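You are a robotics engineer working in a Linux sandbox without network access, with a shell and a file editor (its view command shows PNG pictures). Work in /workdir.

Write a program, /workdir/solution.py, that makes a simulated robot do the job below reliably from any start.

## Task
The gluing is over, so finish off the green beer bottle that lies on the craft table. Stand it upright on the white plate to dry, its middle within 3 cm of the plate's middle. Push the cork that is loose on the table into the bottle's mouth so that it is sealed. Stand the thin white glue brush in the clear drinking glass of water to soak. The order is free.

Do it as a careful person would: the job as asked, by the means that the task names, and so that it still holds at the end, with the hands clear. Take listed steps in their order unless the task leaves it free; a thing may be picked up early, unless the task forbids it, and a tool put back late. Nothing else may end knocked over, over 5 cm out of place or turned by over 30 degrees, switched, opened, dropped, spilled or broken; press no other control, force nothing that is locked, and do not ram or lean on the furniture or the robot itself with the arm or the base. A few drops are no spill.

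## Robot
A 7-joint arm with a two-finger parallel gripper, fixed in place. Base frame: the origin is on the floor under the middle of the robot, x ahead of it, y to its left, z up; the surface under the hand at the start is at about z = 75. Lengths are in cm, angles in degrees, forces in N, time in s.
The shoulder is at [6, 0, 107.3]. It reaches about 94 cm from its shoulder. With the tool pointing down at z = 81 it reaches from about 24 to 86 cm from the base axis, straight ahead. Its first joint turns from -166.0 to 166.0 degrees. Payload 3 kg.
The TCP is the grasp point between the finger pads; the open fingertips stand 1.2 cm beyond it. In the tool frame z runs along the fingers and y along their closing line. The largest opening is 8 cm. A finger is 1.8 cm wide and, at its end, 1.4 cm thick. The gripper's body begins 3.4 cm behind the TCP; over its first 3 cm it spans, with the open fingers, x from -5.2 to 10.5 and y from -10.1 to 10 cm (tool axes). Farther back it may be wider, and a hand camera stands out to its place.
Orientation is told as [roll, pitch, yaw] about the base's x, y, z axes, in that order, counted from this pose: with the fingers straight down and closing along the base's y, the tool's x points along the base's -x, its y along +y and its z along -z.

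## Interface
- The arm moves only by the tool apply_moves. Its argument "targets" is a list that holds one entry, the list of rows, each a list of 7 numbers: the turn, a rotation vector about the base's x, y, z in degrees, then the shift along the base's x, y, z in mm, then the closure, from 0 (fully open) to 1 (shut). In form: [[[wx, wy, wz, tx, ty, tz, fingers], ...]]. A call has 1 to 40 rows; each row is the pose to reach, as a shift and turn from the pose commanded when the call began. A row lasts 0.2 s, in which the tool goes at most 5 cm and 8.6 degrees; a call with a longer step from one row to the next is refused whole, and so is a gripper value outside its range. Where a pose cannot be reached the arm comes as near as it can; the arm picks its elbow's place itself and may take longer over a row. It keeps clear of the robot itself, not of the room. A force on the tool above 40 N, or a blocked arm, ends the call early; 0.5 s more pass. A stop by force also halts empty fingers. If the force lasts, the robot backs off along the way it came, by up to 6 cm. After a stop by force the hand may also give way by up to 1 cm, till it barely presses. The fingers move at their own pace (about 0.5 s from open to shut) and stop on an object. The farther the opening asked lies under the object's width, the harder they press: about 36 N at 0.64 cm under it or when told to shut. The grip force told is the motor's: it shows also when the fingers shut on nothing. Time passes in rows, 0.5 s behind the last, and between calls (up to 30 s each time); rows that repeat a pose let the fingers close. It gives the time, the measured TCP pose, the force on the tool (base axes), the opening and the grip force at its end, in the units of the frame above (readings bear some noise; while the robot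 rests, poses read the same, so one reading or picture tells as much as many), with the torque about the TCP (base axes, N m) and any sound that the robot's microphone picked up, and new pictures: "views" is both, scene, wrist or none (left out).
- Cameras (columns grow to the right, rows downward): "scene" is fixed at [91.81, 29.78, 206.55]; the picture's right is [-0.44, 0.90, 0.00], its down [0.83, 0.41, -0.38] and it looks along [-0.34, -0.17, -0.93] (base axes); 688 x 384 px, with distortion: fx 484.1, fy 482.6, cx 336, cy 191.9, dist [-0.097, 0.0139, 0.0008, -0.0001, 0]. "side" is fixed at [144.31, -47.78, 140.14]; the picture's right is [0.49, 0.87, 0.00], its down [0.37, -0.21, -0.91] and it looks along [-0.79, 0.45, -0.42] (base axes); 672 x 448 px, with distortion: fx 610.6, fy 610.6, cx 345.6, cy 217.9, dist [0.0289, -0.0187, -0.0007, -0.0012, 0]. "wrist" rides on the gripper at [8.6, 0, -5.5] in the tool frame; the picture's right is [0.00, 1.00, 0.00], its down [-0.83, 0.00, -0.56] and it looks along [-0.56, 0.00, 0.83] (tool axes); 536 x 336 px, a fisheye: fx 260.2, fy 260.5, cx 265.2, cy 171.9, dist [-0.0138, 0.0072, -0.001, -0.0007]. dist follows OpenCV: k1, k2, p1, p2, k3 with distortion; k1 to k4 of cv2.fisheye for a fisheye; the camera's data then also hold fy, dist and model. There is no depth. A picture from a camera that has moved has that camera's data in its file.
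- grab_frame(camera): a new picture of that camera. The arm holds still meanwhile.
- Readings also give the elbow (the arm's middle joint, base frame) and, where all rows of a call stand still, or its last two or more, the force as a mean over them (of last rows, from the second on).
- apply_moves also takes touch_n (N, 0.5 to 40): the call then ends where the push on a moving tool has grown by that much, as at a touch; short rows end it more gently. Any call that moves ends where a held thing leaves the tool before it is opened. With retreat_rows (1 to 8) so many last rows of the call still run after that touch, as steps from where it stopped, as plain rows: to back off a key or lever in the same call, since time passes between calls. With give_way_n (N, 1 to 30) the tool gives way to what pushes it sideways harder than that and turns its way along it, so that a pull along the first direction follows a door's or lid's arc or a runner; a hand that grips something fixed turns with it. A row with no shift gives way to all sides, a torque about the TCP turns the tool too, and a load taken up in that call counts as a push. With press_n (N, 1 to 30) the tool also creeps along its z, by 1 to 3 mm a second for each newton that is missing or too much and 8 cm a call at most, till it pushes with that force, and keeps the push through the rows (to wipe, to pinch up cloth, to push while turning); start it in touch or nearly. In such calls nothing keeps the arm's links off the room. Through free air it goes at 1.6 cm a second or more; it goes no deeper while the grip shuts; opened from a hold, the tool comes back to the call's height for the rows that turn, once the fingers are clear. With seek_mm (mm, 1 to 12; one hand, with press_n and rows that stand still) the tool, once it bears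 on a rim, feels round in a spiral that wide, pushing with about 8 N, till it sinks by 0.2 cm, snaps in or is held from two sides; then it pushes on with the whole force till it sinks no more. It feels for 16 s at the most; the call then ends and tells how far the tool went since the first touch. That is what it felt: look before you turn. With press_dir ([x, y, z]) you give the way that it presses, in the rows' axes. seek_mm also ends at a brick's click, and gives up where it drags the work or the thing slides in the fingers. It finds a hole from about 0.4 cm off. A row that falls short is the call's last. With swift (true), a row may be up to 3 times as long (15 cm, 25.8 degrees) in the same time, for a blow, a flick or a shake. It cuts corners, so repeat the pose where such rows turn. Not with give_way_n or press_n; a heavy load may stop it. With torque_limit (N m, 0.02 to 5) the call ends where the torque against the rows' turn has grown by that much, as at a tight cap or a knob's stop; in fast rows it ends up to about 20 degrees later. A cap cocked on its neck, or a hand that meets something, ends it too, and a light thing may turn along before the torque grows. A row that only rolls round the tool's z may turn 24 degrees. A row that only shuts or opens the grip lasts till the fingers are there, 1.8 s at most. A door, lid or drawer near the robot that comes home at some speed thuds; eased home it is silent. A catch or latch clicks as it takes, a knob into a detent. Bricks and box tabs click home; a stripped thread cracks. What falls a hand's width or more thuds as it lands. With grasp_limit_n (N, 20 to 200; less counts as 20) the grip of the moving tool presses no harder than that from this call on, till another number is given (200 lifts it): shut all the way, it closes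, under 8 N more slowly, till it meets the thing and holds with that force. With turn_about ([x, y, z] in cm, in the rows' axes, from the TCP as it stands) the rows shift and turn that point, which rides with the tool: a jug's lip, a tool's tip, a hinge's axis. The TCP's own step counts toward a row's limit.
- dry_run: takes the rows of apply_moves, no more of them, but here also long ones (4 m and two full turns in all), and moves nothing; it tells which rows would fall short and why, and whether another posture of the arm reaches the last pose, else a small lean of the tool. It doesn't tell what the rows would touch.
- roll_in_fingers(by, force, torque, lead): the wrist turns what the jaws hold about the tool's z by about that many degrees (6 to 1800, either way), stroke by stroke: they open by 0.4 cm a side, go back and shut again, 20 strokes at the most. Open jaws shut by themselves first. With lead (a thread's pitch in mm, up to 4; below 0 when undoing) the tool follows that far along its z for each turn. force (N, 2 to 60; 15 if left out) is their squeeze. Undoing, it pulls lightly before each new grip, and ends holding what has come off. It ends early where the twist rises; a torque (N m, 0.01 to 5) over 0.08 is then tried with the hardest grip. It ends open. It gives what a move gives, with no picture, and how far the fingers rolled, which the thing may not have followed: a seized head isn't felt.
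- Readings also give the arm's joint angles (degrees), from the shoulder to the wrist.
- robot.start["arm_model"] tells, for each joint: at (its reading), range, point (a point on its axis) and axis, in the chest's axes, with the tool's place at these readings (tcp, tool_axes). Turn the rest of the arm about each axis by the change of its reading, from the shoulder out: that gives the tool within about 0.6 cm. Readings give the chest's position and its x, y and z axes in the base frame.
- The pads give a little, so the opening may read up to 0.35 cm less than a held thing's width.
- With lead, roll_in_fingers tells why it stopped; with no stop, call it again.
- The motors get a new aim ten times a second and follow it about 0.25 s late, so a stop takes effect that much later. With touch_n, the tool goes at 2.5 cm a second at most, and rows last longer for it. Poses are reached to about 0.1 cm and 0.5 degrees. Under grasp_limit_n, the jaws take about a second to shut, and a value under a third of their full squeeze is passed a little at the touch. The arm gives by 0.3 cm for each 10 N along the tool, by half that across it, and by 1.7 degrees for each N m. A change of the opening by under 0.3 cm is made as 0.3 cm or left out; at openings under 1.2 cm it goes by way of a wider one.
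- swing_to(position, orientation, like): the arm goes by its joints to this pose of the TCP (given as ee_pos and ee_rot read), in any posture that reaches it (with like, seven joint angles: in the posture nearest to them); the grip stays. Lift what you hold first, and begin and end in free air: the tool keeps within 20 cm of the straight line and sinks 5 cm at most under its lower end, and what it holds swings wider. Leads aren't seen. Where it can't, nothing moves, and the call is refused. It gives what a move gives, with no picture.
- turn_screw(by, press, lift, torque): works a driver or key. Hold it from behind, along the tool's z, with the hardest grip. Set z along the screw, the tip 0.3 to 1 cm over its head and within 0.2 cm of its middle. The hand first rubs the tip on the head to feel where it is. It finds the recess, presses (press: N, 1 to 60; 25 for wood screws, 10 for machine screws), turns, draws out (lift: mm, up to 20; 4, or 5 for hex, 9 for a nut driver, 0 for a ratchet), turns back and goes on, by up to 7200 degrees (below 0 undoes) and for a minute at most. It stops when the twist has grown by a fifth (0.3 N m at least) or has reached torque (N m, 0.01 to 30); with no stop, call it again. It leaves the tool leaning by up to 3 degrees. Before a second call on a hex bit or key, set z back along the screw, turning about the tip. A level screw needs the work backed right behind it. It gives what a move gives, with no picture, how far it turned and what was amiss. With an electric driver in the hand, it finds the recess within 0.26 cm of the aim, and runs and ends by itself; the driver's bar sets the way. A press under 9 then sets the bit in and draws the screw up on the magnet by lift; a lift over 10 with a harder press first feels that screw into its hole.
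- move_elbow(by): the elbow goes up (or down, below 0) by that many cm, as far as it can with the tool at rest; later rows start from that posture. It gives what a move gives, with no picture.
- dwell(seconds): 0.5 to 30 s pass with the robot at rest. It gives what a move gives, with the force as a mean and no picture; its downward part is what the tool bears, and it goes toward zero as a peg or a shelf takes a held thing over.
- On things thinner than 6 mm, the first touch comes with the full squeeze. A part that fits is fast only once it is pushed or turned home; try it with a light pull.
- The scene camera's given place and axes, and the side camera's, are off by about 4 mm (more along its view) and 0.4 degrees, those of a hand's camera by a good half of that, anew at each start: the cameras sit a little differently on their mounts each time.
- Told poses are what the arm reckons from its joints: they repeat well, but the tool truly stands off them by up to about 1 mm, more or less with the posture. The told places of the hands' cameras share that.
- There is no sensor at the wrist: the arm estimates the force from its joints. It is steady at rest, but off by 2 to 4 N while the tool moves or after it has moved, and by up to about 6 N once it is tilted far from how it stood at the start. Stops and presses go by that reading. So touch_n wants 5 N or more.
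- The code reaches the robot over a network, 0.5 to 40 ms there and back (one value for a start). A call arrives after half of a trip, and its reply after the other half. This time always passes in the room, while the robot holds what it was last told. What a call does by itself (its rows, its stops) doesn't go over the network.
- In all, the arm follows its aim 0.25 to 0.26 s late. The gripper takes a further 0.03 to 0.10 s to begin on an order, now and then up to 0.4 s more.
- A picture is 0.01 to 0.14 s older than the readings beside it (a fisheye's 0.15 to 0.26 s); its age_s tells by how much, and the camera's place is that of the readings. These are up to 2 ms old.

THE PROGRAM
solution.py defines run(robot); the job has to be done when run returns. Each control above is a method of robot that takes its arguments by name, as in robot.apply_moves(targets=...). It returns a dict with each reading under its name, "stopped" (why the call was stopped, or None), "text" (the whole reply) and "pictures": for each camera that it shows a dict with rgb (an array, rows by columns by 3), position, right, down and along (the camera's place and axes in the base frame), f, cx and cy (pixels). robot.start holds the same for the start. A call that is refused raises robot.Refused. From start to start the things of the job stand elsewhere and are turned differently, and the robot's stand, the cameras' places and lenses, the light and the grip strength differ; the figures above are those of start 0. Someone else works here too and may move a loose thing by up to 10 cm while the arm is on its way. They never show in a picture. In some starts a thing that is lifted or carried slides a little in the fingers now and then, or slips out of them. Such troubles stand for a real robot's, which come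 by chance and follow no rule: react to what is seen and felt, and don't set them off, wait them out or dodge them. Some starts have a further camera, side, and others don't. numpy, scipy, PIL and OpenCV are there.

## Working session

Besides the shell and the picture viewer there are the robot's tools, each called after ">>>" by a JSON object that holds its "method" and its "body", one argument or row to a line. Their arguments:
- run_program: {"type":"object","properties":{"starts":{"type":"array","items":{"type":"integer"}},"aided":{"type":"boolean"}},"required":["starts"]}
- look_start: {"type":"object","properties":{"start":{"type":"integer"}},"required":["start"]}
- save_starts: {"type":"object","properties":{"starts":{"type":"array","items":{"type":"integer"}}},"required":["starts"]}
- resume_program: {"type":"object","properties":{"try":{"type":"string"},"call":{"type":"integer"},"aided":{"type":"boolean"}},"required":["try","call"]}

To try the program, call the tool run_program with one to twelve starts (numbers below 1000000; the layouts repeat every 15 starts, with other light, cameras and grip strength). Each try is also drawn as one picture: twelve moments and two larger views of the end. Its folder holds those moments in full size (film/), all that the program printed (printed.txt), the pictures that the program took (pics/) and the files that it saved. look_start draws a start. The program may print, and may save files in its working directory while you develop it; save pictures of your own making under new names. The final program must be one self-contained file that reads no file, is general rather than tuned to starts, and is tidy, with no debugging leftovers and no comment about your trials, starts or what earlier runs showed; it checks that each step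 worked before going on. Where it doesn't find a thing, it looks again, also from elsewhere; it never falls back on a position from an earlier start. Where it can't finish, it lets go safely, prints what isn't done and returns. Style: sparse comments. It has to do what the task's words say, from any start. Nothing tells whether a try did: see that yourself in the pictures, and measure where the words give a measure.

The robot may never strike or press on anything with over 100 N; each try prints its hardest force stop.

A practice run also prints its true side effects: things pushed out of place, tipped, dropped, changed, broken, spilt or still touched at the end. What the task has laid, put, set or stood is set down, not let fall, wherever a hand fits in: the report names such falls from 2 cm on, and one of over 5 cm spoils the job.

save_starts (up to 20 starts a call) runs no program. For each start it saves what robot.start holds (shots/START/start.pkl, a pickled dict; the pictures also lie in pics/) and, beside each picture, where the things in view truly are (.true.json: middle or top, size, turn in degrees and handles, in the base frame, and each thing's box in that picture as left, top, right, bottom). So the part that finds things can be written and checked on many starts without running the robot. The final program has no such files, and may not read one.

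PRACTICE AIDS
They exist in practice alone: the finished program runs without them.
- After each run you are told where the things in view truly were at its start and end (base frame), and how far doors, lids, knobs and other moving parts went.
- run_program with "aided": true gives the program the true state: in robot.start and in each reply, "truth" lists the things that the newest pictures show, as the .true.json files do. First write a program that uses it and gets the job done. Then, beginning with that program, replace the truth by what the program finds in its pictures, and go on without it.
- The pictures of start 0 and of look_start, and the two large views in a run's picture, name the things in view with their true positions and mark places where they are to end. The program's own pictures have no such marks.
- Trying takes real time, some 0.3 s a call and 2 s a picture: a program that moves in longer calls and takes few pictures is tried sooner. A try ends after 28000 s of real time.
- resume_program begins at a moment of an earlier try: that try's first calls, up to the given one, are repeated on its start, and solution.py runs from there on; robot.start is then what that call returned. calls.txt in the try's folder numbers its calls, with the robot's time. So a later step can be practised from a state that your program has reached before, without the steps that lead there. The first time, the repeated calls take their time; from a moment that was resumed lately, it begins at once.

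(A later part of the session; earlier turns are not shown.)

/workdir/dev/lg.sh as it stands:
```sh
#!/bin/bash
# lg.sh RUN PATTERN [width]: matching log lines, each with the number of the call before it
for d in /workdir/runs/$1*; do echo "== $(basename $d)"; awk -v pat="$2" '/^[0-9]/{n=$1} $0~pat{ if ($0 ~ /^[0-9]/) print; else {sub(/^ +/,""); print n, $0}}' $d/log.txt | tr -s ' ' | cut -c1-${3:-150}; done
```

>>> {"method": "run_program", "body": {
  "starts": [5,6,7,8,9,10,11,13],
  "aided": true
}}

```text
start 5: the program ran to its end; ended at 245 s after 173 calls; force stops 0; side effects: none; picture: runs/008_start5/film.png
truly, at the start (base frame, cm): beer bottle middle [46.4, 19.0, 78.7], turned -148.0 degrees; plate top [77.6, 27.9, 75.3], turned -6.0 degrees; glue brush middle [54.3, 38.1, 75.4], turned -110.0 degrees; rinsing glass middle [51.8, -0.8, 80.0], turned -85.0 degrees; pink paint tube cap middle [41.5, 42.2, 84.5], turned 37.0 degrees; paint bottle cap middle [40.0, 43.7, 85.0], turned 60.0 degrees; glue jar middle [42.8, 35.3, 79.7], turned 90.0 degrees; paint bottle cap middle [38.9, 45.6, 86.2], turned 110.0 degrees; white paint tube cap middle [42.5, 45.8, 84.6], turned 108.0 degrees; purple paint tube cap middle [36.5, 43.6, 84.5], turned -67.0 degrees; glue jar lid middle [42.8, 26.9, 75.7], turned 89.0 degrees; pink paint tube middle [41.2, 42.6, 80.0], turned 37.0 degrees; blue sand jar lid middle [40.0, -4.5, 82.6], turned 78.0 degrees; paint bottle middle [40.0, 43.7, 80.4], turned 60.0 degrees; white paint tube middle [42.0, 45.7, 80.1], turned 108.0 degrees; purple paint tube middle [37.1, 43.9, 80.1], turned -67.0 degrees
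truly, at the end (base frame, cm): beer bottle middle [77.5, 27.5, 89.3], turned 111.0 degrees; plate top [77.6, 27.9, 75.3], turned -6.0 degrees; glue brush middle [50.2, 0.3, 83.6], turned -34.0 degrees; rinsing glass middle [51.8, -0.8, 80.0], turned -85.0 degrees; blue sand jar lid middle [40.0, -4.5, 82.6], turned 78.0 degrees; blue sand jar middle [40.0, -4.5, 78.9], turned 78.0 degrees; glue jar lid middle [42.8, 26.9, 75.6], turned 90.0 degrees; glue jar middle [42.8, 35.3, 79.7], turned 90.0 degrees; red sand jar lid middle [40.8, -14.0, 82.6], turned 87.0 degrees; red sand jar middle [40.8, -14.0, 78.9], turned 87.0 degrees; paint bottle cap middle [40.0, 43.7, 85.0], turned 60.0 degrees; purple paint tube middle [37.1, 43.9, 80.1], turned -67.0 degrees; paint bottle middle [40.0, 43.7, 80.4], turned 60.0 degrees; paint bottle cap middle [38.9, 45.6, 86.2], turned 110.0 degrees; funnel middle [52.7, -12.6, 79.1], turned -70.0 degrees; flame tin middle [39.5, 44.9, 79.6], turned 90.0 degrees
truly, parts that move: small spray bottle trigger turns from 0 (shut) to 20 (open) degrees: -0 at the start, -0 to -0 on the way, -0 at the end; banding wheel plate turns from 0 (shut) to 360 (open) degrees: -0 at the start, -0 to -0 on the way, -0 at the end; spares drawer slides from 0 (shut) to 95 (open) mm: 0 at the start, 0 to 0 on the way, 0 at the end; sticks drawer slides from 0 (shut) to 95 (open) mm: 0 at the start, 0 to 0 on the way, 0 at the end; tubes drawer slides from 0 (shut) to 95 (open) mm: 0 at the start, 0 to 0 on the way, 0 at the end; corks drawer slides from 0 (shut) to 95 (open) mm: 0 at the start, 0 to 0 on the way, 0 at the end; dial turns from 0 (shut) to 355 (open) degrees: 0 at the start, 0 to 0 on the way, 0 at the end; paper drawer slides from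 0 (shut) to 320 (open) mm: 0 at the start, 0 to 0 on the way, 0 at the end
83 cork_bottle: it is out of reach
132 cork_bottle: it is out of reach
172 cork_bottle: the cork is not in sight
173 Not done: the bottle is not corked
173 time 245.5 cpu 38

start 6: the program ran to its end; ended at 286 s after 202 calls; force stops 0; side effects: none; picture: runs/008_start6/film.png
truly, at the start (base frame, cm): beer bottle middle [41.4, 19.0, 78.7], turned -148.0 degrees; plate top [64.6, 29.3, 75.3], turned 90.0 degrees; glue brush middle [49.3, 38.1, 75.4], turned -110.0 degrees; rinsing glass middle [63.4, -1.9, 80.0], turned 155.0 degrees; blue sand jar lid middle [35.0, -4.5, 82.6], turned 78.0 degrees; small spray bottle trigger middle [39.0, -23.0, 93.0], turned to -0.0 degrees (shut 0.0, open 20.0); red sand jar lid middle [35.8, -14.0, 82.6], turned 87.0 degrees; blue sand jar middle [35.0, -4.5, 78.9], turned 78.0 degrees; funnel middle [47.7, -12.6, 79.1], turned -70.0 degrees; yellow sand jar middle [67.5, 8.5, 78.9], turned 82.0 degrees; red sand jar middle [35.8, -14.0, 78.9], turned 87.0 degrees; mixing cup middle [61.5, -14.5, 78.0], turned 90.0 degrees; small spray bottle middle [36.0, -23.5, 86.2], turned -170.0 degrees; glue jar lid middle [37.8, 26.9, 75.7], turned 89.0 degrees; yellow sand jar lid middle [75.5, 2.5, 75.5], turned 90.0 degrees; glue jar middle [37.8, 35.3, 79.7], turned 90.0 degrees
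truly, at the end (base frame, cm): beer bottle middle [64.5, 29.2, 89.3], turned 151.0 degrees; plate top [64.6, 29.3, 75.3], turned 90.0 degrees; glue brush middle [62.3, -0.3, 83.6], turned -58.0 degrees; rinsing glass middle [63.4, -1.9, 80.0], turned 155.0 degrees; glue jar middle [37.8, 35.3, 79.7], turned 90.0 degrees; glue jar lid middle [37.8, 26.9, 75.6], turned 90.0 degrees; pink paint tube cap middle [36.5, 42.2, 84.5], turned 37.0 degrees; purple paint tube cap middle [31.5, 43.6, 84.5], turned -67.0 degrees; paint bottle cap middle [35.0, 43.7, 85.0], turned 60.0 degrees; pink paint tube middle [36.2, 42.6, 80.0], turned 37.0 degrees; paint bottle cap middle [33.9, 45.6, 86.2], turned 110.0 degrees; purple paint tube middle [32.1, 43.9, 80.1], turned -67.0 degrees; paint bottle middle [35.0, 43.7, 80.4], turned 60.0 degrees; white paint tube cap middle [37.5, 45.8, 84.6], turned 108.0 degrees; paint bottle middle [33.9, 45.6, 81.0], turned 110.0 degrees; flame tin middle [34.5, 44.9, 79.6], turned 90.0 degrees
truly, parts that move: small spray bottle trigger turns from 0 (shut) to 20 (open) degrees: -0 at the start, -0 to -0 on the way, -0 at the end; banding wheel plate turns from 0 (shut) to 360 (open) degrees: -0 at the start, -0 to -0 on the way, -0 at the end; spares drawer slides from 0 (shut) to 95 (open) mm: 0 at the start, 0 to 0 on the way, 0 at the end; dial turns from 0 (shut) to 355 (open) degrees: 0 at the start, 0 to 0 on the way, 0 at the end; sticks drawer slides from 0 (shut) to 95 (open) mm: 0 at the start, 0 to 0 on the way, 0 at the end; tubes drawer slides from 0 (shut) to 95 (open) mm: 0 at the start, 0 to 0 on the way, 0 at the end
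87 cork_bottle: it slipped out of the fingers
139 cork_bottle: the cork is not in sight
201 cork_bottle: the cork is not in sight
202 Not done: the bottle is not corked
202 time 285.5 cpu 47

start 7: the program ran to its end; ended at 155 s after 105 calls; force stops 0; side effects: none; picture: runs/008_start7/film.png
truly, at the start (base frame, cm): beer bottle middle [41.4, 19.0, 78.7], turned -148.0 degrees; plate top [64.6, 29.3, 75.3], turned 90.0 degrees; glue brush middle [50.7, 44.1, 75.4], turned 173.0 degrees; rinsing glass middle [63.7, -2.7, 80.0], turned 165.0 degrees; paint bottle cap middle [33.9, 45.6, 86.2], turned 110.0 degrees; purple paint tube cap middle [31.5, 43.6, 84.5], turned -67.0 degrees; paint bottle cap middle [35.0, 43.7, 85.0], turned 60.0 degrees; pink paint tube cap middle [36.5, 42.3, 84.5], turned 37.0 degrees; white paint tube cap middle [37.5, 45.9, 84.6], turned 108.0 degrees; purple paint tube middle [32.1, 43.9, 80.1], turned -67.0 degrees; paint bottle middle [33.9, 45.6, 81.0], turned 110.0 degrees; pink paint tube middle [36.2, 42.6, 80.0], turned 37.0 degrees; paint bottle middle [35.0, 43.7, 80.4], turned 60.0 degrees; white paint tube middle [37.0, 45.7, 80.1], turned 108.0 degrees; flame tin middle [34.5, 44.9, 79.6], turned 90.0 degrees; glue jar middle [37.8, 35.4, 79.7], turned 90.0 degrees
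truly, at the end (base frame, cm): beer bottle middle [64.4, 29.1, 89.3], turned 151.0 degrees; plate top [64.6, 29.3, 75.3], turned 90.0 degrees; glue brush middle [65.6, -2.1, 83.6], turned -160.0 degrees; rinsing glass middle [63.7, -2.7, 80.0], turned 165.0 degrees; bottle cork middle [64.4, 29.1, 102.9], turned 99.0 degrees; plate middle [64.6, 29.3, 76.1], turned 90.0 degrees; yellow sand jar middle [67.5, 8.5, 78.9], turned 82.0 degrees; teaspoon middle [71.0, 45.5, 75.7], turned -176.0 degrees; pink paint tube cap middle [36.5, 42.3, 84.5], turned 37.0 degrees; white paint tube cap middle [37.5, 45.9, 84.6], turned 108.0 degrees; glue jar middle [37.8, 35.4, 79.7], turned 90.0 degrees; paint bottle cap middle [35.0, 43.7, 85.0], turned 60.0 degrees; paint bottle cap middle [33.9, 45.6, 86.2], turned 110.0 degrees; glue jar lid middle [37.8, 26.9, 75.6], turned 89.0 degrees; pink paint tube middle [36.2, 42.6, 80.0], turned 37.0 degrees; yellow sand jar lid middle [75.5, 2.5, 75.5], turned 90.0 degrees
truly, parts that move: small spray bottle trigger turns from 0 (shut) to 20 (open) degrees: -0 at the start, -0 to -0 on the way, -0 at the end; banding wheel plate turns from 0 (shut) to 360 (open) degrees: -0 at the start, -0 to -0 on the way, -0 at the end; spares drawer slides from 0 (shut) to 95 (open) mm: 0 at the start, 0 to 0 on the way, 0 at the end; sticks drawer slides from 0 (shut) to 95 (open) mm: 0 at the start, 0 to 0 on the way, 0 at the end; tubes drawer slides from 0 (shut) to 95 (open) mm: 0 at the start, 0 to 0 on the way, 0 at the end; corks drawer slides from 0 (shut) to 95 (open) mm: 0 at the start, 0 to 0 on the way, 0 at the end; dial turns from 0 (shut) to 355 (open) degrees: 0 at the start, 0 to 0 on the way, 0 at the end
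105 Done.
105 time 155.5 cpu 20

start 8: the program ran to its end; ended at 171 s after 145 calls; force stops 0; side effects: none; picture: runs/008_start8/film.png
truly, at the start (base frame, cm): beer bottle middle [48.6, 61.0, 78.7], turned 32.0 degrees; plate top [19.7, 51.8, 75.3], turned -8.0 degrees; glue brush middle [39.2, 32.6, 75.4], turned -10.0 degrees; rinsing glass middle [26.2, 81.4, 80.0], turned -85.0 degrees; white paint tube cap middle [52.5, 34.2, 84.6], turned -72.0 degrees; paint bottle cap middle [56.1, 34.4, 86.2], turned -70.0 degrees; pink paint tube cap middle [53.5, 37.7, 84.5], turned -143.0 degrees; paint bottle cap middle [55.0, 36.3, 85.0], turned -120.0 degrees; white paint tube middle [53.0, 34.3, 80.1], turned -72.0 degrees; purple paint tube cap middle [58.5, 36.4, 84.5], turned 113.0 degrees; paint bottle middle [56.1, 34.4, 81.0], turned -70.0 degrees; paint bottle middle [55.0, 36.3, 80.4], turned -120.0 degrees; purple paint tube middle [57.9, 36.1, 80.1], turned 113.0 degrees; flame tin middle [55.5, 35.1, 79.6], turned -90.0 degrees; teaspoon middle [19.0, 34.5, 75.7], turned 4.0 degrees; glue jar middle [52.2, 44.6, 79.7], turned -90.0 degrees
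truly, at the end (base frame, cm): beer bottle middle [19.9, 51.1, 89.3], turned 59.0 degrees; plate top [19.7, 51.8, 75.3], turned -8.0 degrees; glue brush middle [39.1, 32.0, 75.4], turned -6.0 degrees; rinsing glass middle [26.2, 81.4, 80.0], turned -85.0 degrees; bottle cork middle [2.0, 70.0, 76.6], turned -90.0 degrees; plate middle [19.7, 51.8, 76.1], turned -8.0 degrees; yellow sand jar middle [22.5, 71.5, 78.9], turned -98.0 degrees; yellow sand jar lid middle [14.5, 77.5, 75.5], turned -90.0 degrees; teaspoon middle [19.0, 34.5, 75.7], turned 4.0 degrees; sponge middle [15.5, 97.5, 76.6]; mixing cup middle [28.5, 94.5, 78.0], turned -90.0 degrees
truly, parts that move: small spray bottle trigger turns from 0 (shut) to 20 (open) degrees: -0 at the start, -0 to -0 on the way, -0 at the end
13 soak_brush: there is no free way there
47 soak_brush: the fingers missed the brush
83 soak_brush: something is in the way at the brush
99 stand_bottle: there is no free way there
136 stand_bottle: there is no free way there
138 stand_bottle: there is no free way there
140 cork_bottle: there is no free way there
142 cork_bottle: there is no free way there
144 cork_bottle: there is no free way there
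145 Not done: the brush is not standing in the glass; the bottle is not standing on the plate's middle; the bottle is not corked
145 time 170.7 cpu 28

start 9: the program ran to its end; ended at 198 s after 142 calls; force stops 0; side effects: none; picture: runs/008_start9/film.png
truly, at the start (base frame, cm): beer bottle middle [39.1, -12.3, 78.7], turned 167.0 degrees; plate top [68.7, -27.4, 75.3], turned 37.0 degrees; glue brush middle [58.3, -4.4, 75.4], turned -155.0 degrees; rinsing glass middle [41.1, -40.0, 80.0], turned -40.0 degrees; paint bottle cap middle [52.7, 11.8, 86.2], turned 65.0 degrees; paint bottle cap middle [52.1, 9.7, 85.0], turned 15.0 degrees; pink paint tube cap middle [52.1, 7.6, 84.5], turned -8.0 degrees; purple paint tube cap middle [49.6, 12.1, 84.5], turned -112.0 degrees; white paint tube cap middle [55.4, 9.4, 84.6], turned 63.0 degrees; glue jar middle [48.2, 1.8, 79.7], turned 45.0 degrees; pink paint tube middle [52.2, 8.0, 80.0], turned -8.0 degrees; purple paint tube middle [50.2, 11.8, 80.1], turned -112.0 degrees; white paint tube middle [54.9, 9.7, 80.1], turned 63.0 degrees; paint bottle middle [52.1, 9.7, 80.4], turned 15.0 degrees; paint bottle middle [52.7, 11.8, 81.0], turned 65.0 degrees; flame tin middle [52.6, 10.8, 79.6], turned 45.0 degrees
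truly, at the end (base frame, cm): beer bottle middle [68.7, -26.9, 89.3], turned 170.0 degrees; plate top [68.7, -27.4, 75.3], turned 37.0 degrees; glue brush middle [43.0, -39.4, 83.6], turned -160.0 degrees; rinsing glass middle [41.1, -40.0, 80.0], turned -40.0 degrees; plate middle [68.7, -27.4, 76.1], turned 37.0 degrees; teaspoon middle [78.8, -14.5, 75.7], turned 139.0 degrees; yellow sand jar middle [50.2, -38.2, 78.9], turned 37.0 degrees
truly, parts that move: small spray bottle trigger turns from 0 (shut) to 20 (open) degrees: -0 at the start, -0 to -0 on the way, -0 at the end; banding wheel plate turns from 0 (shut) to 360 (open) degrees: -0 at the start, -0 to -0 on the way, -0 at the end; dial turns from 0 (shut) to 355 (open) degrees: 0 at the start, 0 to 0 on the way, 0 at the end; spares drawer slides from 0 (shut) to 95 (open) mm: 0 at the start, 0 to 0 on the way, 0 at the end; kitchen scale tare button slides from 0 (shut) to 2 (open) mm: -0 at the start, -0 to -0 on the way, -0 at the end; tubes drawer slides from 0 (shut) to 95 (open) mm: 0 at the start, 0 to 0 on the way, 0 at the end; sticks drawer slides from 0 (shut) to 95 (open) mm: 0 at the start, 0 to 0 on the way, 0 at the end; corks drawer slides from 0 (shut) to 95 (open) mm: 0 at the start, 0 to 0 on the way, 0 at the end
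83 cork_bottle: there is no room for the hand
115 cork_bottle: there is no free way there
141 cork_bottle: there is no free way there
142 Not done: the bottle is not corked
142 time 197.7 cpu 37

start 10: the program ran to its end; ended at 202 s after 157 calls; force stops 0; side effects: none; picture: runs/008_start10/film.png
truly, at the start (base frame, cm): beer bottle middle [35.6, -15.8, 78.7], turned 167.0 degrees; plate top [59.3, -25.0, 75.3], turned 45.0 degrees; glue brush middle [54.8, -7.9, 75.4], turned -155.0 degrees; rinsing glass middle [38.0, -48.9, 80.0], turned 172.0 degrees; paint bottle cap middle [49.2, 8.3, 86.2], turned 65.0 degrees; paint bottle cap middle [48.6, 6.2, 85.0], turned 15.0 degrees; pink paint tube cap middle [48.6, 4.1, 84.5], turned -8.0 degrees; white paint tube cap middle [51.9, 5.9, 84.6], turned 63.0 degrees; purple paint tube cap middle [46.1, 8.5, 84.5], turned -112.0 degrees; pink paint tube middle [48.7, 4.5, 80.0], turned -8.0 degrees; white paint tube middle [51.4, 6.1, 80.1], turned 63.0 degrees; purple paint tube middle [46.7, 8.3, 80.1], turned -112.0 degrees; paint bottle middle [49.2, 8.3, 81.0], turned 65.0 degrees; paint bottle middle [48.6, 6.2, 80.4], turned 15.0 degrees; glue jar middle [44.6, -1.7, 79.7], turned 45.0 degrees; flame tin middle [49.1, 7.3, 79.6], turned 45.0 degrees
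truly, at the end (base frame, cm): beer bottle middle [35.6, -15.8, 78.7], turned 167.0 degrees; plate top [59.3, -25.0, 75.3], turned 45.0 degrees; glue brush middle [39.8, -49.5, 83.6], turned 160.0 degrees; rinsing glass middle [38.0, -48.9, 80.0], turned 172.0 degrees; white paint tube cap middle [51.9, 5.9, 84.6], turned 63.0 degrees; teaspoon middle [75.3, -18.0, 75.7], turned 139.0 degrees; paint bottle cap middle [49.2, 8.3, 86.2], turned 65.0 degrees; pink paint tube cap middle [48.6, 4.1, 84.5], turned -8.0 degrees; paint bottle cap middle [48.6, 6.2, 85.0], turned 15.0 degrees; white paint tube middle [51.4, 6.1, 80.1], turned 63.0 degrees
truly, parts that move: small spray bottle trigger turns from 0 (shut) to 20 (open) degrees: -0 at the start, -0 to -0 on the way, -0 at the end; banding wheel plate turns from 0 (shut) to 360 (open) degrees: -0 at the start, -0 to -0 on the way, -0 at the end; spares drawer slides from 0 (shut) to 95 (open) mm: 0 at the start, 0 to 0 on the way, 0 at the end; tubes drawer slides from 0 (shut) to 95 (open) mm: 0 at the start, 0 to 0 on the way, 0 at the end; sticks drawer slides from 0 (shut) to 95 (open) mm: 0 at the start, 0 to 0 on the way, 0 at the end; dial turns from 0 (shut) to 355 (open) degrees: 0 at the start, 0 to 0 on the way, 0 at the end; corks drawer slides from 0 (shut) to 95 (open) mm: 0 at the start, 0 to 0 on the way, 0 at the end
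49 stand_bottle: there is no room for the hand
69 stand_bottle: there is no room for the hand
91 stand_bottle: there is no room for the hand
113 cork_bottle: the bottle is not standing
134 cork_bottle: the bottle is not standing
156 cork_bottle: the bottle is not standing
157 Not done: the bottle is not standing on the plate's middle; the bottle is not corked
157 time 202.0 cpu 54

start 11: the program ran to its end; ended at 245 s after 155 calls; force stops 0; side effects: none; picture: runs/008_start11/film.png
truly, at the start (base frame, cm): beer bottle middle [41.4, 24.0, 78.7], turned -148.0 degrees; plate top [70.8, 33.0, 75.3], turned -10.0 degrees; glue brush middle [49.3, 43.2, 75.4], turned -110.0 degrees; rinsing glass middle [60.3, 3.2, 80.0], turned 175.0 degrees; small spray bottle trigger middle [39.0, -18.0, 93.0], turned to -0.0 degrees (shut 0.0, open 20.0); blue sand jar lid middle [35.0, 0.5, 82.6], turned 78.0 degrees; red sand jar lid middle [35.8, -9.0, 82.6], turned 87.0 degrees; small spray bottle middle [36.0, -18.5, 86.2], turned -170.0 degrees; blue sand jar middle [35.0, 0.5, 78.9], turned 78.0 degrees; funnel middle [47.7, -7.6, 79.1], turned -70.0 degrees; red sand jar middle [35.8, -9.0, 78.9], turned 87.0 degrees; mixing cup middle [61.5, -9.5, 78.0], turned 90.0 degrees; banding wheel plate middle [43.5, -30.5, 80.5], turned to -0.0 degrees (shut 0.0, open 360.0)
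truly, at the end (base frame, cm): beer bottle middle [71.4, 33.2, 89.3], turned 111.0 degrees; plate top [70.8, 33.0, 75.3], turned -10.0 degrees; glue brush middle [59.3, 4.9, 83.6], turned -59.0 degrees; rinsing glass middle [60.3, 3.2, 80.0], turned 175.0 degrees; plate middle [70.8, 33.0, 76.1], turned -10.0 degrees; yellow sand jar middle [67.5, 13.5, 78.9], turned 82.0 degrees; teaspoon middle [71.0, 50.5, 75.7], turned -176.0 degrees
truly, parts that move: small spray bottle trigger turns from 0 (shut) to 20 (open) degrees: -0 at the start, -0 to -0 on the way, -0 at the end; banding wheel plate turns from 0 (shut) to 360 (open) degrees: -0 at the start, -0 to -0 on the way, -0 at the end; spares drawer slides from 0 (shut) to 95 (open) mm: 0 at the start, 0 to 0 on the way, 0 at the end; sticks drawer slides from 0 (shut) to 95 (open) mm: 0 at the start, 0 to 0 on the way, 0 at the end; tubes drawer slides from 0 (shut) to 95 (open) mm: 0 at the start, 0 to 0 on the way, 0 at the end; dial turns from 0 (shut) to 355 (open) degrees: 0 at the start, 0 to 0 on the way, 0 at the end; corks drawer slides from 0 (shut) to 95 (open) mm: 0 at the start, 0 to 0 on the way, 0 at the end; kitchen scale tare button slides from 0 (shut) to 2 (open) mm: -0 at the start, -0 to -0 on the way, -0 at the end
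87 cork_bottle: the cork did not go home
120 cork_bottle: the cork did not go home
154 cork_bottle: the cork did not go home
155 Not done: the bottle is not corked
155 time 245.0 cpu 34

start 13: the program ran to its end; ended at 241 s after 166 calls; force stops 0; side effects: none; picture: runs/008_start13/film.png
truly, at the start (base frame, cm): beer bottle middle [41.4, 19.0, 78.7], turned -148.0 degrees; plate top [75.0, 25.6, 75.3], turned -91.0 degrees; glue brush middle [52.0, 44.2, 75.4], turned 150.0 degrees; rinsing glass middle [72.8, -5.5, 80.0], turned -89.0 degrees; small spray bottle trigger middle [39.0, -23.0, 93.0], turned to -0.0 degrees (shut 0.0, open 20.0); small spray bottle middle [36.0, -23.5, 86.2], turned -170.0 degrees; red sand jar lid middle [35.8, -14.0, 82.6], turned 87.0 degrees; funnel middle [47.7, -12.6, 79.1], turned -70.0 degrees; banding wheel plate middle [43.5, -35.5, 80.5], turned to -0.0 degrees (shut 0.0, open 360.0); red sand jar middle [35.8, -14.0, 78.9], turned 87.0 degrees; blue sand jar lid middle [35.0, -4.5, 82.6], turned 78.0 degrees; mixing cup middle [61.5, -14.5, 78.0], turned 90.0 degrees; banding wheel middle [43.5, -35.5, 77.3], turned 90.0 degrees; blue sand jar middle [35.0, -4.5, 78.9], turned 78.0 degrees; water bowl middle [70.0, -34.0, 77.8], turned 90.0 degrees; dial middle [57.0, -48.5, 79.8], turned to 0.0 degrees (shut 0.0, open 355.0)
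truly, at the end (base frame, cm): beer bottle middle [74.6, 25.2, 89.3], turned 41.0 degrees; plate top [75.0, 25.6, 75.3], turned -92.0 degrees; glue brush middle [73.3, -7.4, 83.6], turned 98.0 degrees; rinsing glass middle [72.8, -5.5, 80.0], turned -89.0 degrees; bottle cork middle [74.6, 25.2, 102.9], turned 113.0 degrees; plate middle [75.0, 25.6, 76.1], turned -92.0 degrees; yellow sand jar middle [67.5, 8.5, 78.9], turned 82.0 degrees; teaspoon middle [71.0, 45.5, 75.7], turned -176.0 degrees; yellow sand jar lid middle [75.5, 2.5, 75.5], turned 90.0 degrees
truly, parts that move: small spray bottle trigger turns from 0 (shut) to 20 (open) degrees: -0 at the start, -0 to -0 on the way, -0 at the end; banding wheel plate turns from 0 (shut) to 360 (open) degrees: -0 at the start, -0 to -0 on the way, -0 at the end; dial turns from 0 (shut) to 355 (open) degrees: 0 at the start, 0 to 0 on the way, 0 at the end; spares drawer slides from 0 (shut) to 95 (open) mm: 0 at the start, 0 to 0 on the way, 0 at the end; tubes drawer slides from 0 (shut) to 95 (open) mm: 0 at the start, 0 to 0 on the way, 0 at the end; sticks drawer slides from 0 (shut) to 95 (open) mm: 0 at the start, 0 to 0 on the way, 0 at the end; corks drawer slides from 0 (shut) to 95 (open) mm: 0 at the start, 0 to 0 on the way, 0 at the end; kitchen scale tare button slides from 0 (shut) to 2 (open) mm: -0 at the start, -0 to -0 on the way, -0 at the end
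110 cork_bottle: there is no room for the hand
166 Done.
166 time 241.0 cpu 31
```

```bash
cd /workdir && awk '/^8[4-9] /{p=1} /^90 /{p=0} p' runs/008_start6/log.txt | tr -s ' ' | cut -c1-210; dev/lg.sh 008_start6 'TRUTH.*cork|find (distant_)?cork' 110 | sed 's/ cpu.*//'; dev/lg.sh 008 'fit (HELD|CORK_HEAD)' 100 | sed 's/moved.*turned//; s/ err.*//' | tr '\n' ';'; for d in runs/008*; do grep -m2 'op 7.5' $d/log.txt | tail -1 | sed 's/.*F \[/[/' | tr -s ' '; done
```

```text
84 apply t 123.5 [87.8, 9.8, 80.69] [ 0 -15 37] F [-0.7, 1.0, -0.9] M [ 0.22 -0.11 0.03] op 3.99 
85 apply t 125.5 [87.96, 9.94, 78.03] [ 0 -15 37] F [-0.8, 1.9, 0.7] M [ 0.38 0.06 -0.16] op 3.99 
86 apply t 127.0 [87.96, 9.94, 78.03] [ 0 -15 37] F [-0.7, 1.8, 0.8] M [ 0.35 0.04 -0.18] op 2.03 
 INHAND bottle cork None -> [0.31 0.03 1.4 ] tilt 1
87 apply t 128.4 [87.98, 9.91, 84.97] [ 0 -15 37] F [-0.8, 1.4, -0.7] M [0.21 0.02 0.11] op 0.0 stopped in row 4: the held thing left the tool; the commande
 TRUTH bottle cork [88.0, 10.0, 76.6] -> [87.1, 9.3, 76.5] yaw 90.0 93.0 tilt 56
PRINT cork_bottle: it slipped out of the fingers
88 apply t 129.6 [86.64, 8.96, 90.72] [ 0 -15 37] F [-0.1, 0.2, 0.2] M [0.2 0.08 0.02] op 0.0 
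 TRUTH bottle cork [87.1, 9.3, 76.5] -> [86.6, 9.2, 75.9] yaw 93.0 104.0 tilt 84
89 look scene attempt/survey
== 008_start6
75 find distant_cork scores [0.41, 0.24, 0.23] at [87.78 9.86 76.6 ] [0. 0. 1.] err [-0.22 -0.14 0. ]
80 find cork scores [0.73, 0.6, 0.6] at [87.98 9.99 76.6 ] [0. 0. 1.] err [-0.02 -0.01 0. ]
83 find cork scores [0.65, 0.65, 0.57] at [87.97 9.96 76.6 ] [0. 0. 1.] err [-0.03 -0.04 0. ]
87 TRUTH bottle cork [88.0, 10.0, 76.6] -> [87.1, 9.3, 76.5] yaw 90.0 93.0 tilt 56
88 TRUTH bottle cork [87.1, 9.3, 76.5] -> [86.6, 9.2, 75.9] yaw 93.0 104.0 tilt 84
113 find distant_cork scores [0.53, 0.51, 0.45] at [40.34 26.45 76.6 ] [0. 0. 1.] err [-46.26 17.25 0.7 ]
125 find cork scores [] at [] [] err None
133 find cork scores [0.45, 0.44, 0.44] at [26.94 19.25 75.92] [-0.03 -0.99 0.1 ] err [-59.66 10.05 0.02]
139 find cork scores [] at [] [] err None
170 find distant_cork scores [0.53, 0.53, 0.51] at [40.31 26.37 76.6 ] [0. 0. 1.] err [-46.29 17.17 0.7 ]
176 find cork scores [] at [] [] err None
181 find cork scores [] at [] [] err None
193 find cork scores [] at [] [] err None
201 find cork scores [] at [] [] err None
== 008_start10;== 008_start11;58 fit HELD_BOTTLE score 0.74  6.8 tilt 7.0 7;62 fit HELD_BOTTLE score 0.68  3.7 tilt 3.7 1;80 fit CORK_HEAD score 0.42  0.0 tilt 0.0 0;113 fit CORK_HEAD score 0.45  0.0 tilt 0.0 0;147 fit CORK_HEAD score 0.45  0.0 tilt 0.0 0;== 008_start13;69 fit HELD_BOTTLE score 0.74  1.5 tilt 1.3 1;85 fit CORK_HEAD score 0.31  0.0 tilt 0.0 0;138 fit CORK_HEAD score 0.30  0.0 tilt 0.0 0;166 fit CORK_HEAD score 0.62  0.0 tilt 0.0 0;== 008_start5;58 fit HELD_BOTTLE score 0.74  1.7 tilt 1.7 2;76 fit CORK_HEAD score 0.33  0.0 tilt 0.0 0;109 fit CORK_HEAD score 0.32  0.0 tilt 0.0 0;160 fit CORK_HEAD score 0.31  0.0 tilt 0.0 0;== 008_start6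;58 fit HELD_BOTTLE score 0.80  0.9 tilt 0.7 0;75 fit CORK_HEAD score 0.34  0.0 tilt 0.0 0;113 fit CORK_HEAD score 0.31  0.0 tilt 0.0 84;170 fit CORK_HEAD score 0.30  0.0 tilt 0.0 84;== 008_start7;61 fit HELD_BOTTLE score 0.79  0.3 tilt 0.1 1;78 fit CORK_HEAD score 0.35  0.0 tilt 0.0 0;105 fit CORK_HEAD score 0.64  0.0 tilt 0.0 0;== 008_start8;130 fit HELD_BOTTLE score 0.56  2.4 tilt 2.5 1;== 008_start9;60 fit HELD_BOTTLE score 0.76  1.2 tilt 1.3 3;76 fit CORK_HEAD score 0.34  0.0 tilt 0.0 0;111 fit CORK_HEAD score 0.34  0.0 tilt 0.0 0;141 fit CORK_HEAD score 0.34  0.0 tilt 0.0 0;[0.2, -0.3, 1.5] M [ 0.04 -0.08 0.03] op 7.51 
[0.7, 0.2, -3.9] M [ 0.19 0.05 -0.05] op 7.5 
[0.1, -0.1, -6.3] M [-0.13 0.29 -0.09] op 7.52 
[-1.7, 0.5, -3.4] M [-0.09 0.1 -0.02] op 7.52 
```

```bash
cd /workdir; wc -l src/*; cat src/10_geom.py src/20_kin.py
```

```text
   88 src/10_geom.py
   72 src/20_kin.py
  142 src/30_view.py
  252 src/40_find.py
   68 src/50_room.py
  154 src/60_arm.py
  342 src/70_job.py
 1118 total
"""Soak the glue brush, stand the beer bottle on the plate and cork it. Lengths in cm."""
from collections import namedtuple
from functools import cached_property
from itertools import product

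import cv2
import numpy as np
from scipy import ndimage, optimize
from scipy.sparse import csgraph
from scipy.spatial.transform import Rotation

TABLE = 75.0
UP = np.array([0.0, 0.0, 1.0])
SHOULDER = np.array([6.0, 0.0, 107.3])
MAST = np.array([-17.0, 15.0, TABLE])
REACH = 98.0
FINGERS_DOWN = np.diag([-1.0, 1.0, -1.0])
WIDE_OPEN = 8.0


class Setback(Exception):
    """A step did not work out; the program looks again and retries."""


# ---------------------------------------------------------------- geometry

class Pose(namedtuple("Pose", "p R")):
    def shifted(self, by):
        return Pose(self.p + by, self.R)

    def raised(self, by):
        return self.shifted(by * UP)

    def backed(self, by):
        return self.shifted(-by * self.R[:, 2])


def unit(v):
    v = np.asarray(v, float)
    return v / (np.linalg.norm(v, axis=-1, keepdims=True) + 1e-12)


def turn(axis, degrees):
    return Rotation.from_rotvec(unit(axis) * np.radians(degrees)).as_matrix()


def heading(degrees):
    a = np.radians(degrees)
    return np.stack([np.cos(a), np.sin(a), 0 * a], -1)


def azimuth(v):
    return np.degrees(np.arctan2(v[..., 1], v[..., 0]))


def bearing(p):
    return azimuth(p - SHOULDER)


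def angle_between(a, b):
    return np.degrees(np.arccos(np.clip(unit(a) @ unit(b), -1, 1)))


def level_gap(a, b):
    return np.linalg.norm((a - b)[..., :2], axis=-1)


def at_height(p, z):
    return np.array([p[0], p[1], z])


def hand(yaw, lean=0.0):
    """Tool axes with the fingers leaning toward yaw; the camera trails behind them."""
    return turn(UP, yaw) @ turn([0, 1, 0], -lean) @ FINGERS_DOWN


def aligned(R, local, wanted):
    """R, turned the least so that this direction of the tool's points the wanted way."""
    return turn(np.cross(R @ local, wanted), angle_between(R @ local, wanted)) @ R


def between(a, b, count):
    """Evenly spaced poses after a, up to b."""
    spin = Rotation.from_matrix(b.R @ a.R.T).as_rotvec()
    return [Pose(a.p + (b.p - a.p) * t, Rotation.from_rotvec(spin * t).as_matrix() @ a.R)
            for t in np.arange(1, count + 1) / count]


# ---------------------------------------------------------------- the arm's shape

class Kinematics:
    # Balls round the hand (tool x, y, z, radius) and the forearm (along it, sideways, radius).
    HAND = np.array([(0, y, -5.4, 2.1) for y in np.linspace(-8.2, 8.2, 8)]
                    + [(0, y, -8, 3) for y in np.linspace(-7.2, 7.2, 6)]
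                    + [(0, 0, z, 4.8) for z in (-13.5, -17, -20.7, -24.7)]
                    + [(-3.5, 0, -5.8, 2.6), (9.2, 0, -6.4, 2.2), (5.5, 0, -8.2, 1.3),
                       (0, -7, -12.5, 2.8), (0, 7, -11.5, 2.2)])
    FOREARM = np.array([(0, 0, 5), (0, 4, 5), (0, 8, 5.3), (-6, 8.5, 4.5), (-11, 8, 4), (-16, 6, 4.3),
                        (-21, 2, 5.5), (-26, 0, 6), (-32, 0, 6), (-38, 0, 6)])

    def __init__(self, start):
        model = start["arm_model"]
        chest, frame = np.array(start["chest position"]), np.array(start["chest axes"])
        self.zero = np.radians(model["at"])
        self.low, self.high = np.radians(model["range"]).T
        self.points = np.array(model["point"]) @ frame + chest
        self.axes = unit(np.array(model["axis"]) @ frame)
        self.tcp = np.array(model["tcp"]) @ frame + chest
        self.tool = Rotation.from_matrix((np.array(model["tool_axes"]) @ frame).T).as_matrix()
        self.skews = [np.cross(np.eye(3), a) for a in self.axes]

    def forward(self, q):
        """TCP, tool axes, joint points and joint axes for each row of q."""
        q = (np.atleast_2d(q) - self.zero)[..., None, None]
        R, t = np.tile(np.eye(3), (len(q), 1, 1)), np.zeros((len(q), 3))
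        points, axes = [], []
        for i, K in enumerate(self.skews):
            points.append(R @ self.points[i] + t)
            axes.append(R @ self.axes[i])
            R = R @ (np.eye(3) + np.sin(q[:, i]) * K + (1 - np.cos(q[:, i])) * (K @ K))
            t = points[-1] - R @ self.points[i]
        return R @ self.tcp + t, R @ self.tool, np.stack(points, 1), np.stack(axes, 1)

    def solve(self, q, p, R, steps):
        """Least joint motion from each row of q to its pose, and which rows got there."""
        for i in range(steps + 1):
            tcp, tool, points, axes = self.forward(q)
            error = np.c_[(p - tcp) / 30, Rotation.from_matrix(R @ tool.transpose(0, 2, 1)).as_rotvec()]
            size = np.linalg.norm(error, axis=1)
            if i == steps or size.max() < 1e-4:
                return q, size < 3e-3
            J = np.concatenate([np.cross(axes, tcp[:, None] - points) / 30, axes], 2)
            dq = (J @ np.linalg.solve(J.transpose(0, 2, 1) @ J + 1e-3 * np.eye(6), error[..., None]))[..., 0]
            dq /= np.maximum(1, np.abs(dq).max(1, keepdims=True) / 0.4)
            q = np.clip(q + dq, self.low, self.high)

    def balls(self, q, extra):
        """Centres and radii of balls that cover the extra ones (tool frame) and the arm."""
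        tcp, tool, points, axes = self.forward(q)
        local = np.r_[extra, self.HAND]
        wrist, elbow = points[:, 5:6], points[:, 3:4]
        centres = [tcp[:, None] + local[:, :3] @ tool.transpose(0, 2, 1),
                   (wrist + (tcp - 20.7 * tool[:, :, 2])[:, None]) / 2,
                   wrist + self.FOREARM[:, :2] @ axes[:, 4:6],
                   elbow + np.array([[-6.0], [0.0], [6.0]]) * axes[:, 3:4]]
        return np.concatenate(centres, 1), np.r_[local[:, 3], 5.3, self.FOREARM[:, 2], 6.5, 6.5, 6.5]

    def strain(self, q):
        """A cost for postures near a joint's end, nearly stretched, folded or leaning back."""
        slack = np.degrees(np.minimum(q - self.low, self.high - q))
        d = np.degrees(q)
        over = np.c_[16 - slack, 45 - d[:, 3], d[:, 5] - 135, -40 - d[:, 1], (np.abs(d[:, 2]) - 50) / 4]
        return (np.maximum(over, 0) ** 2).sum(1) / 64


def finger_balls(opening):
    return np.array([(0, side * (opening / 2 + out), z, r) for side in (-1, 1)
                     for out, z, r in ((0.7, 0.2, 1.0), (1.6, -2, 1.3))])
```

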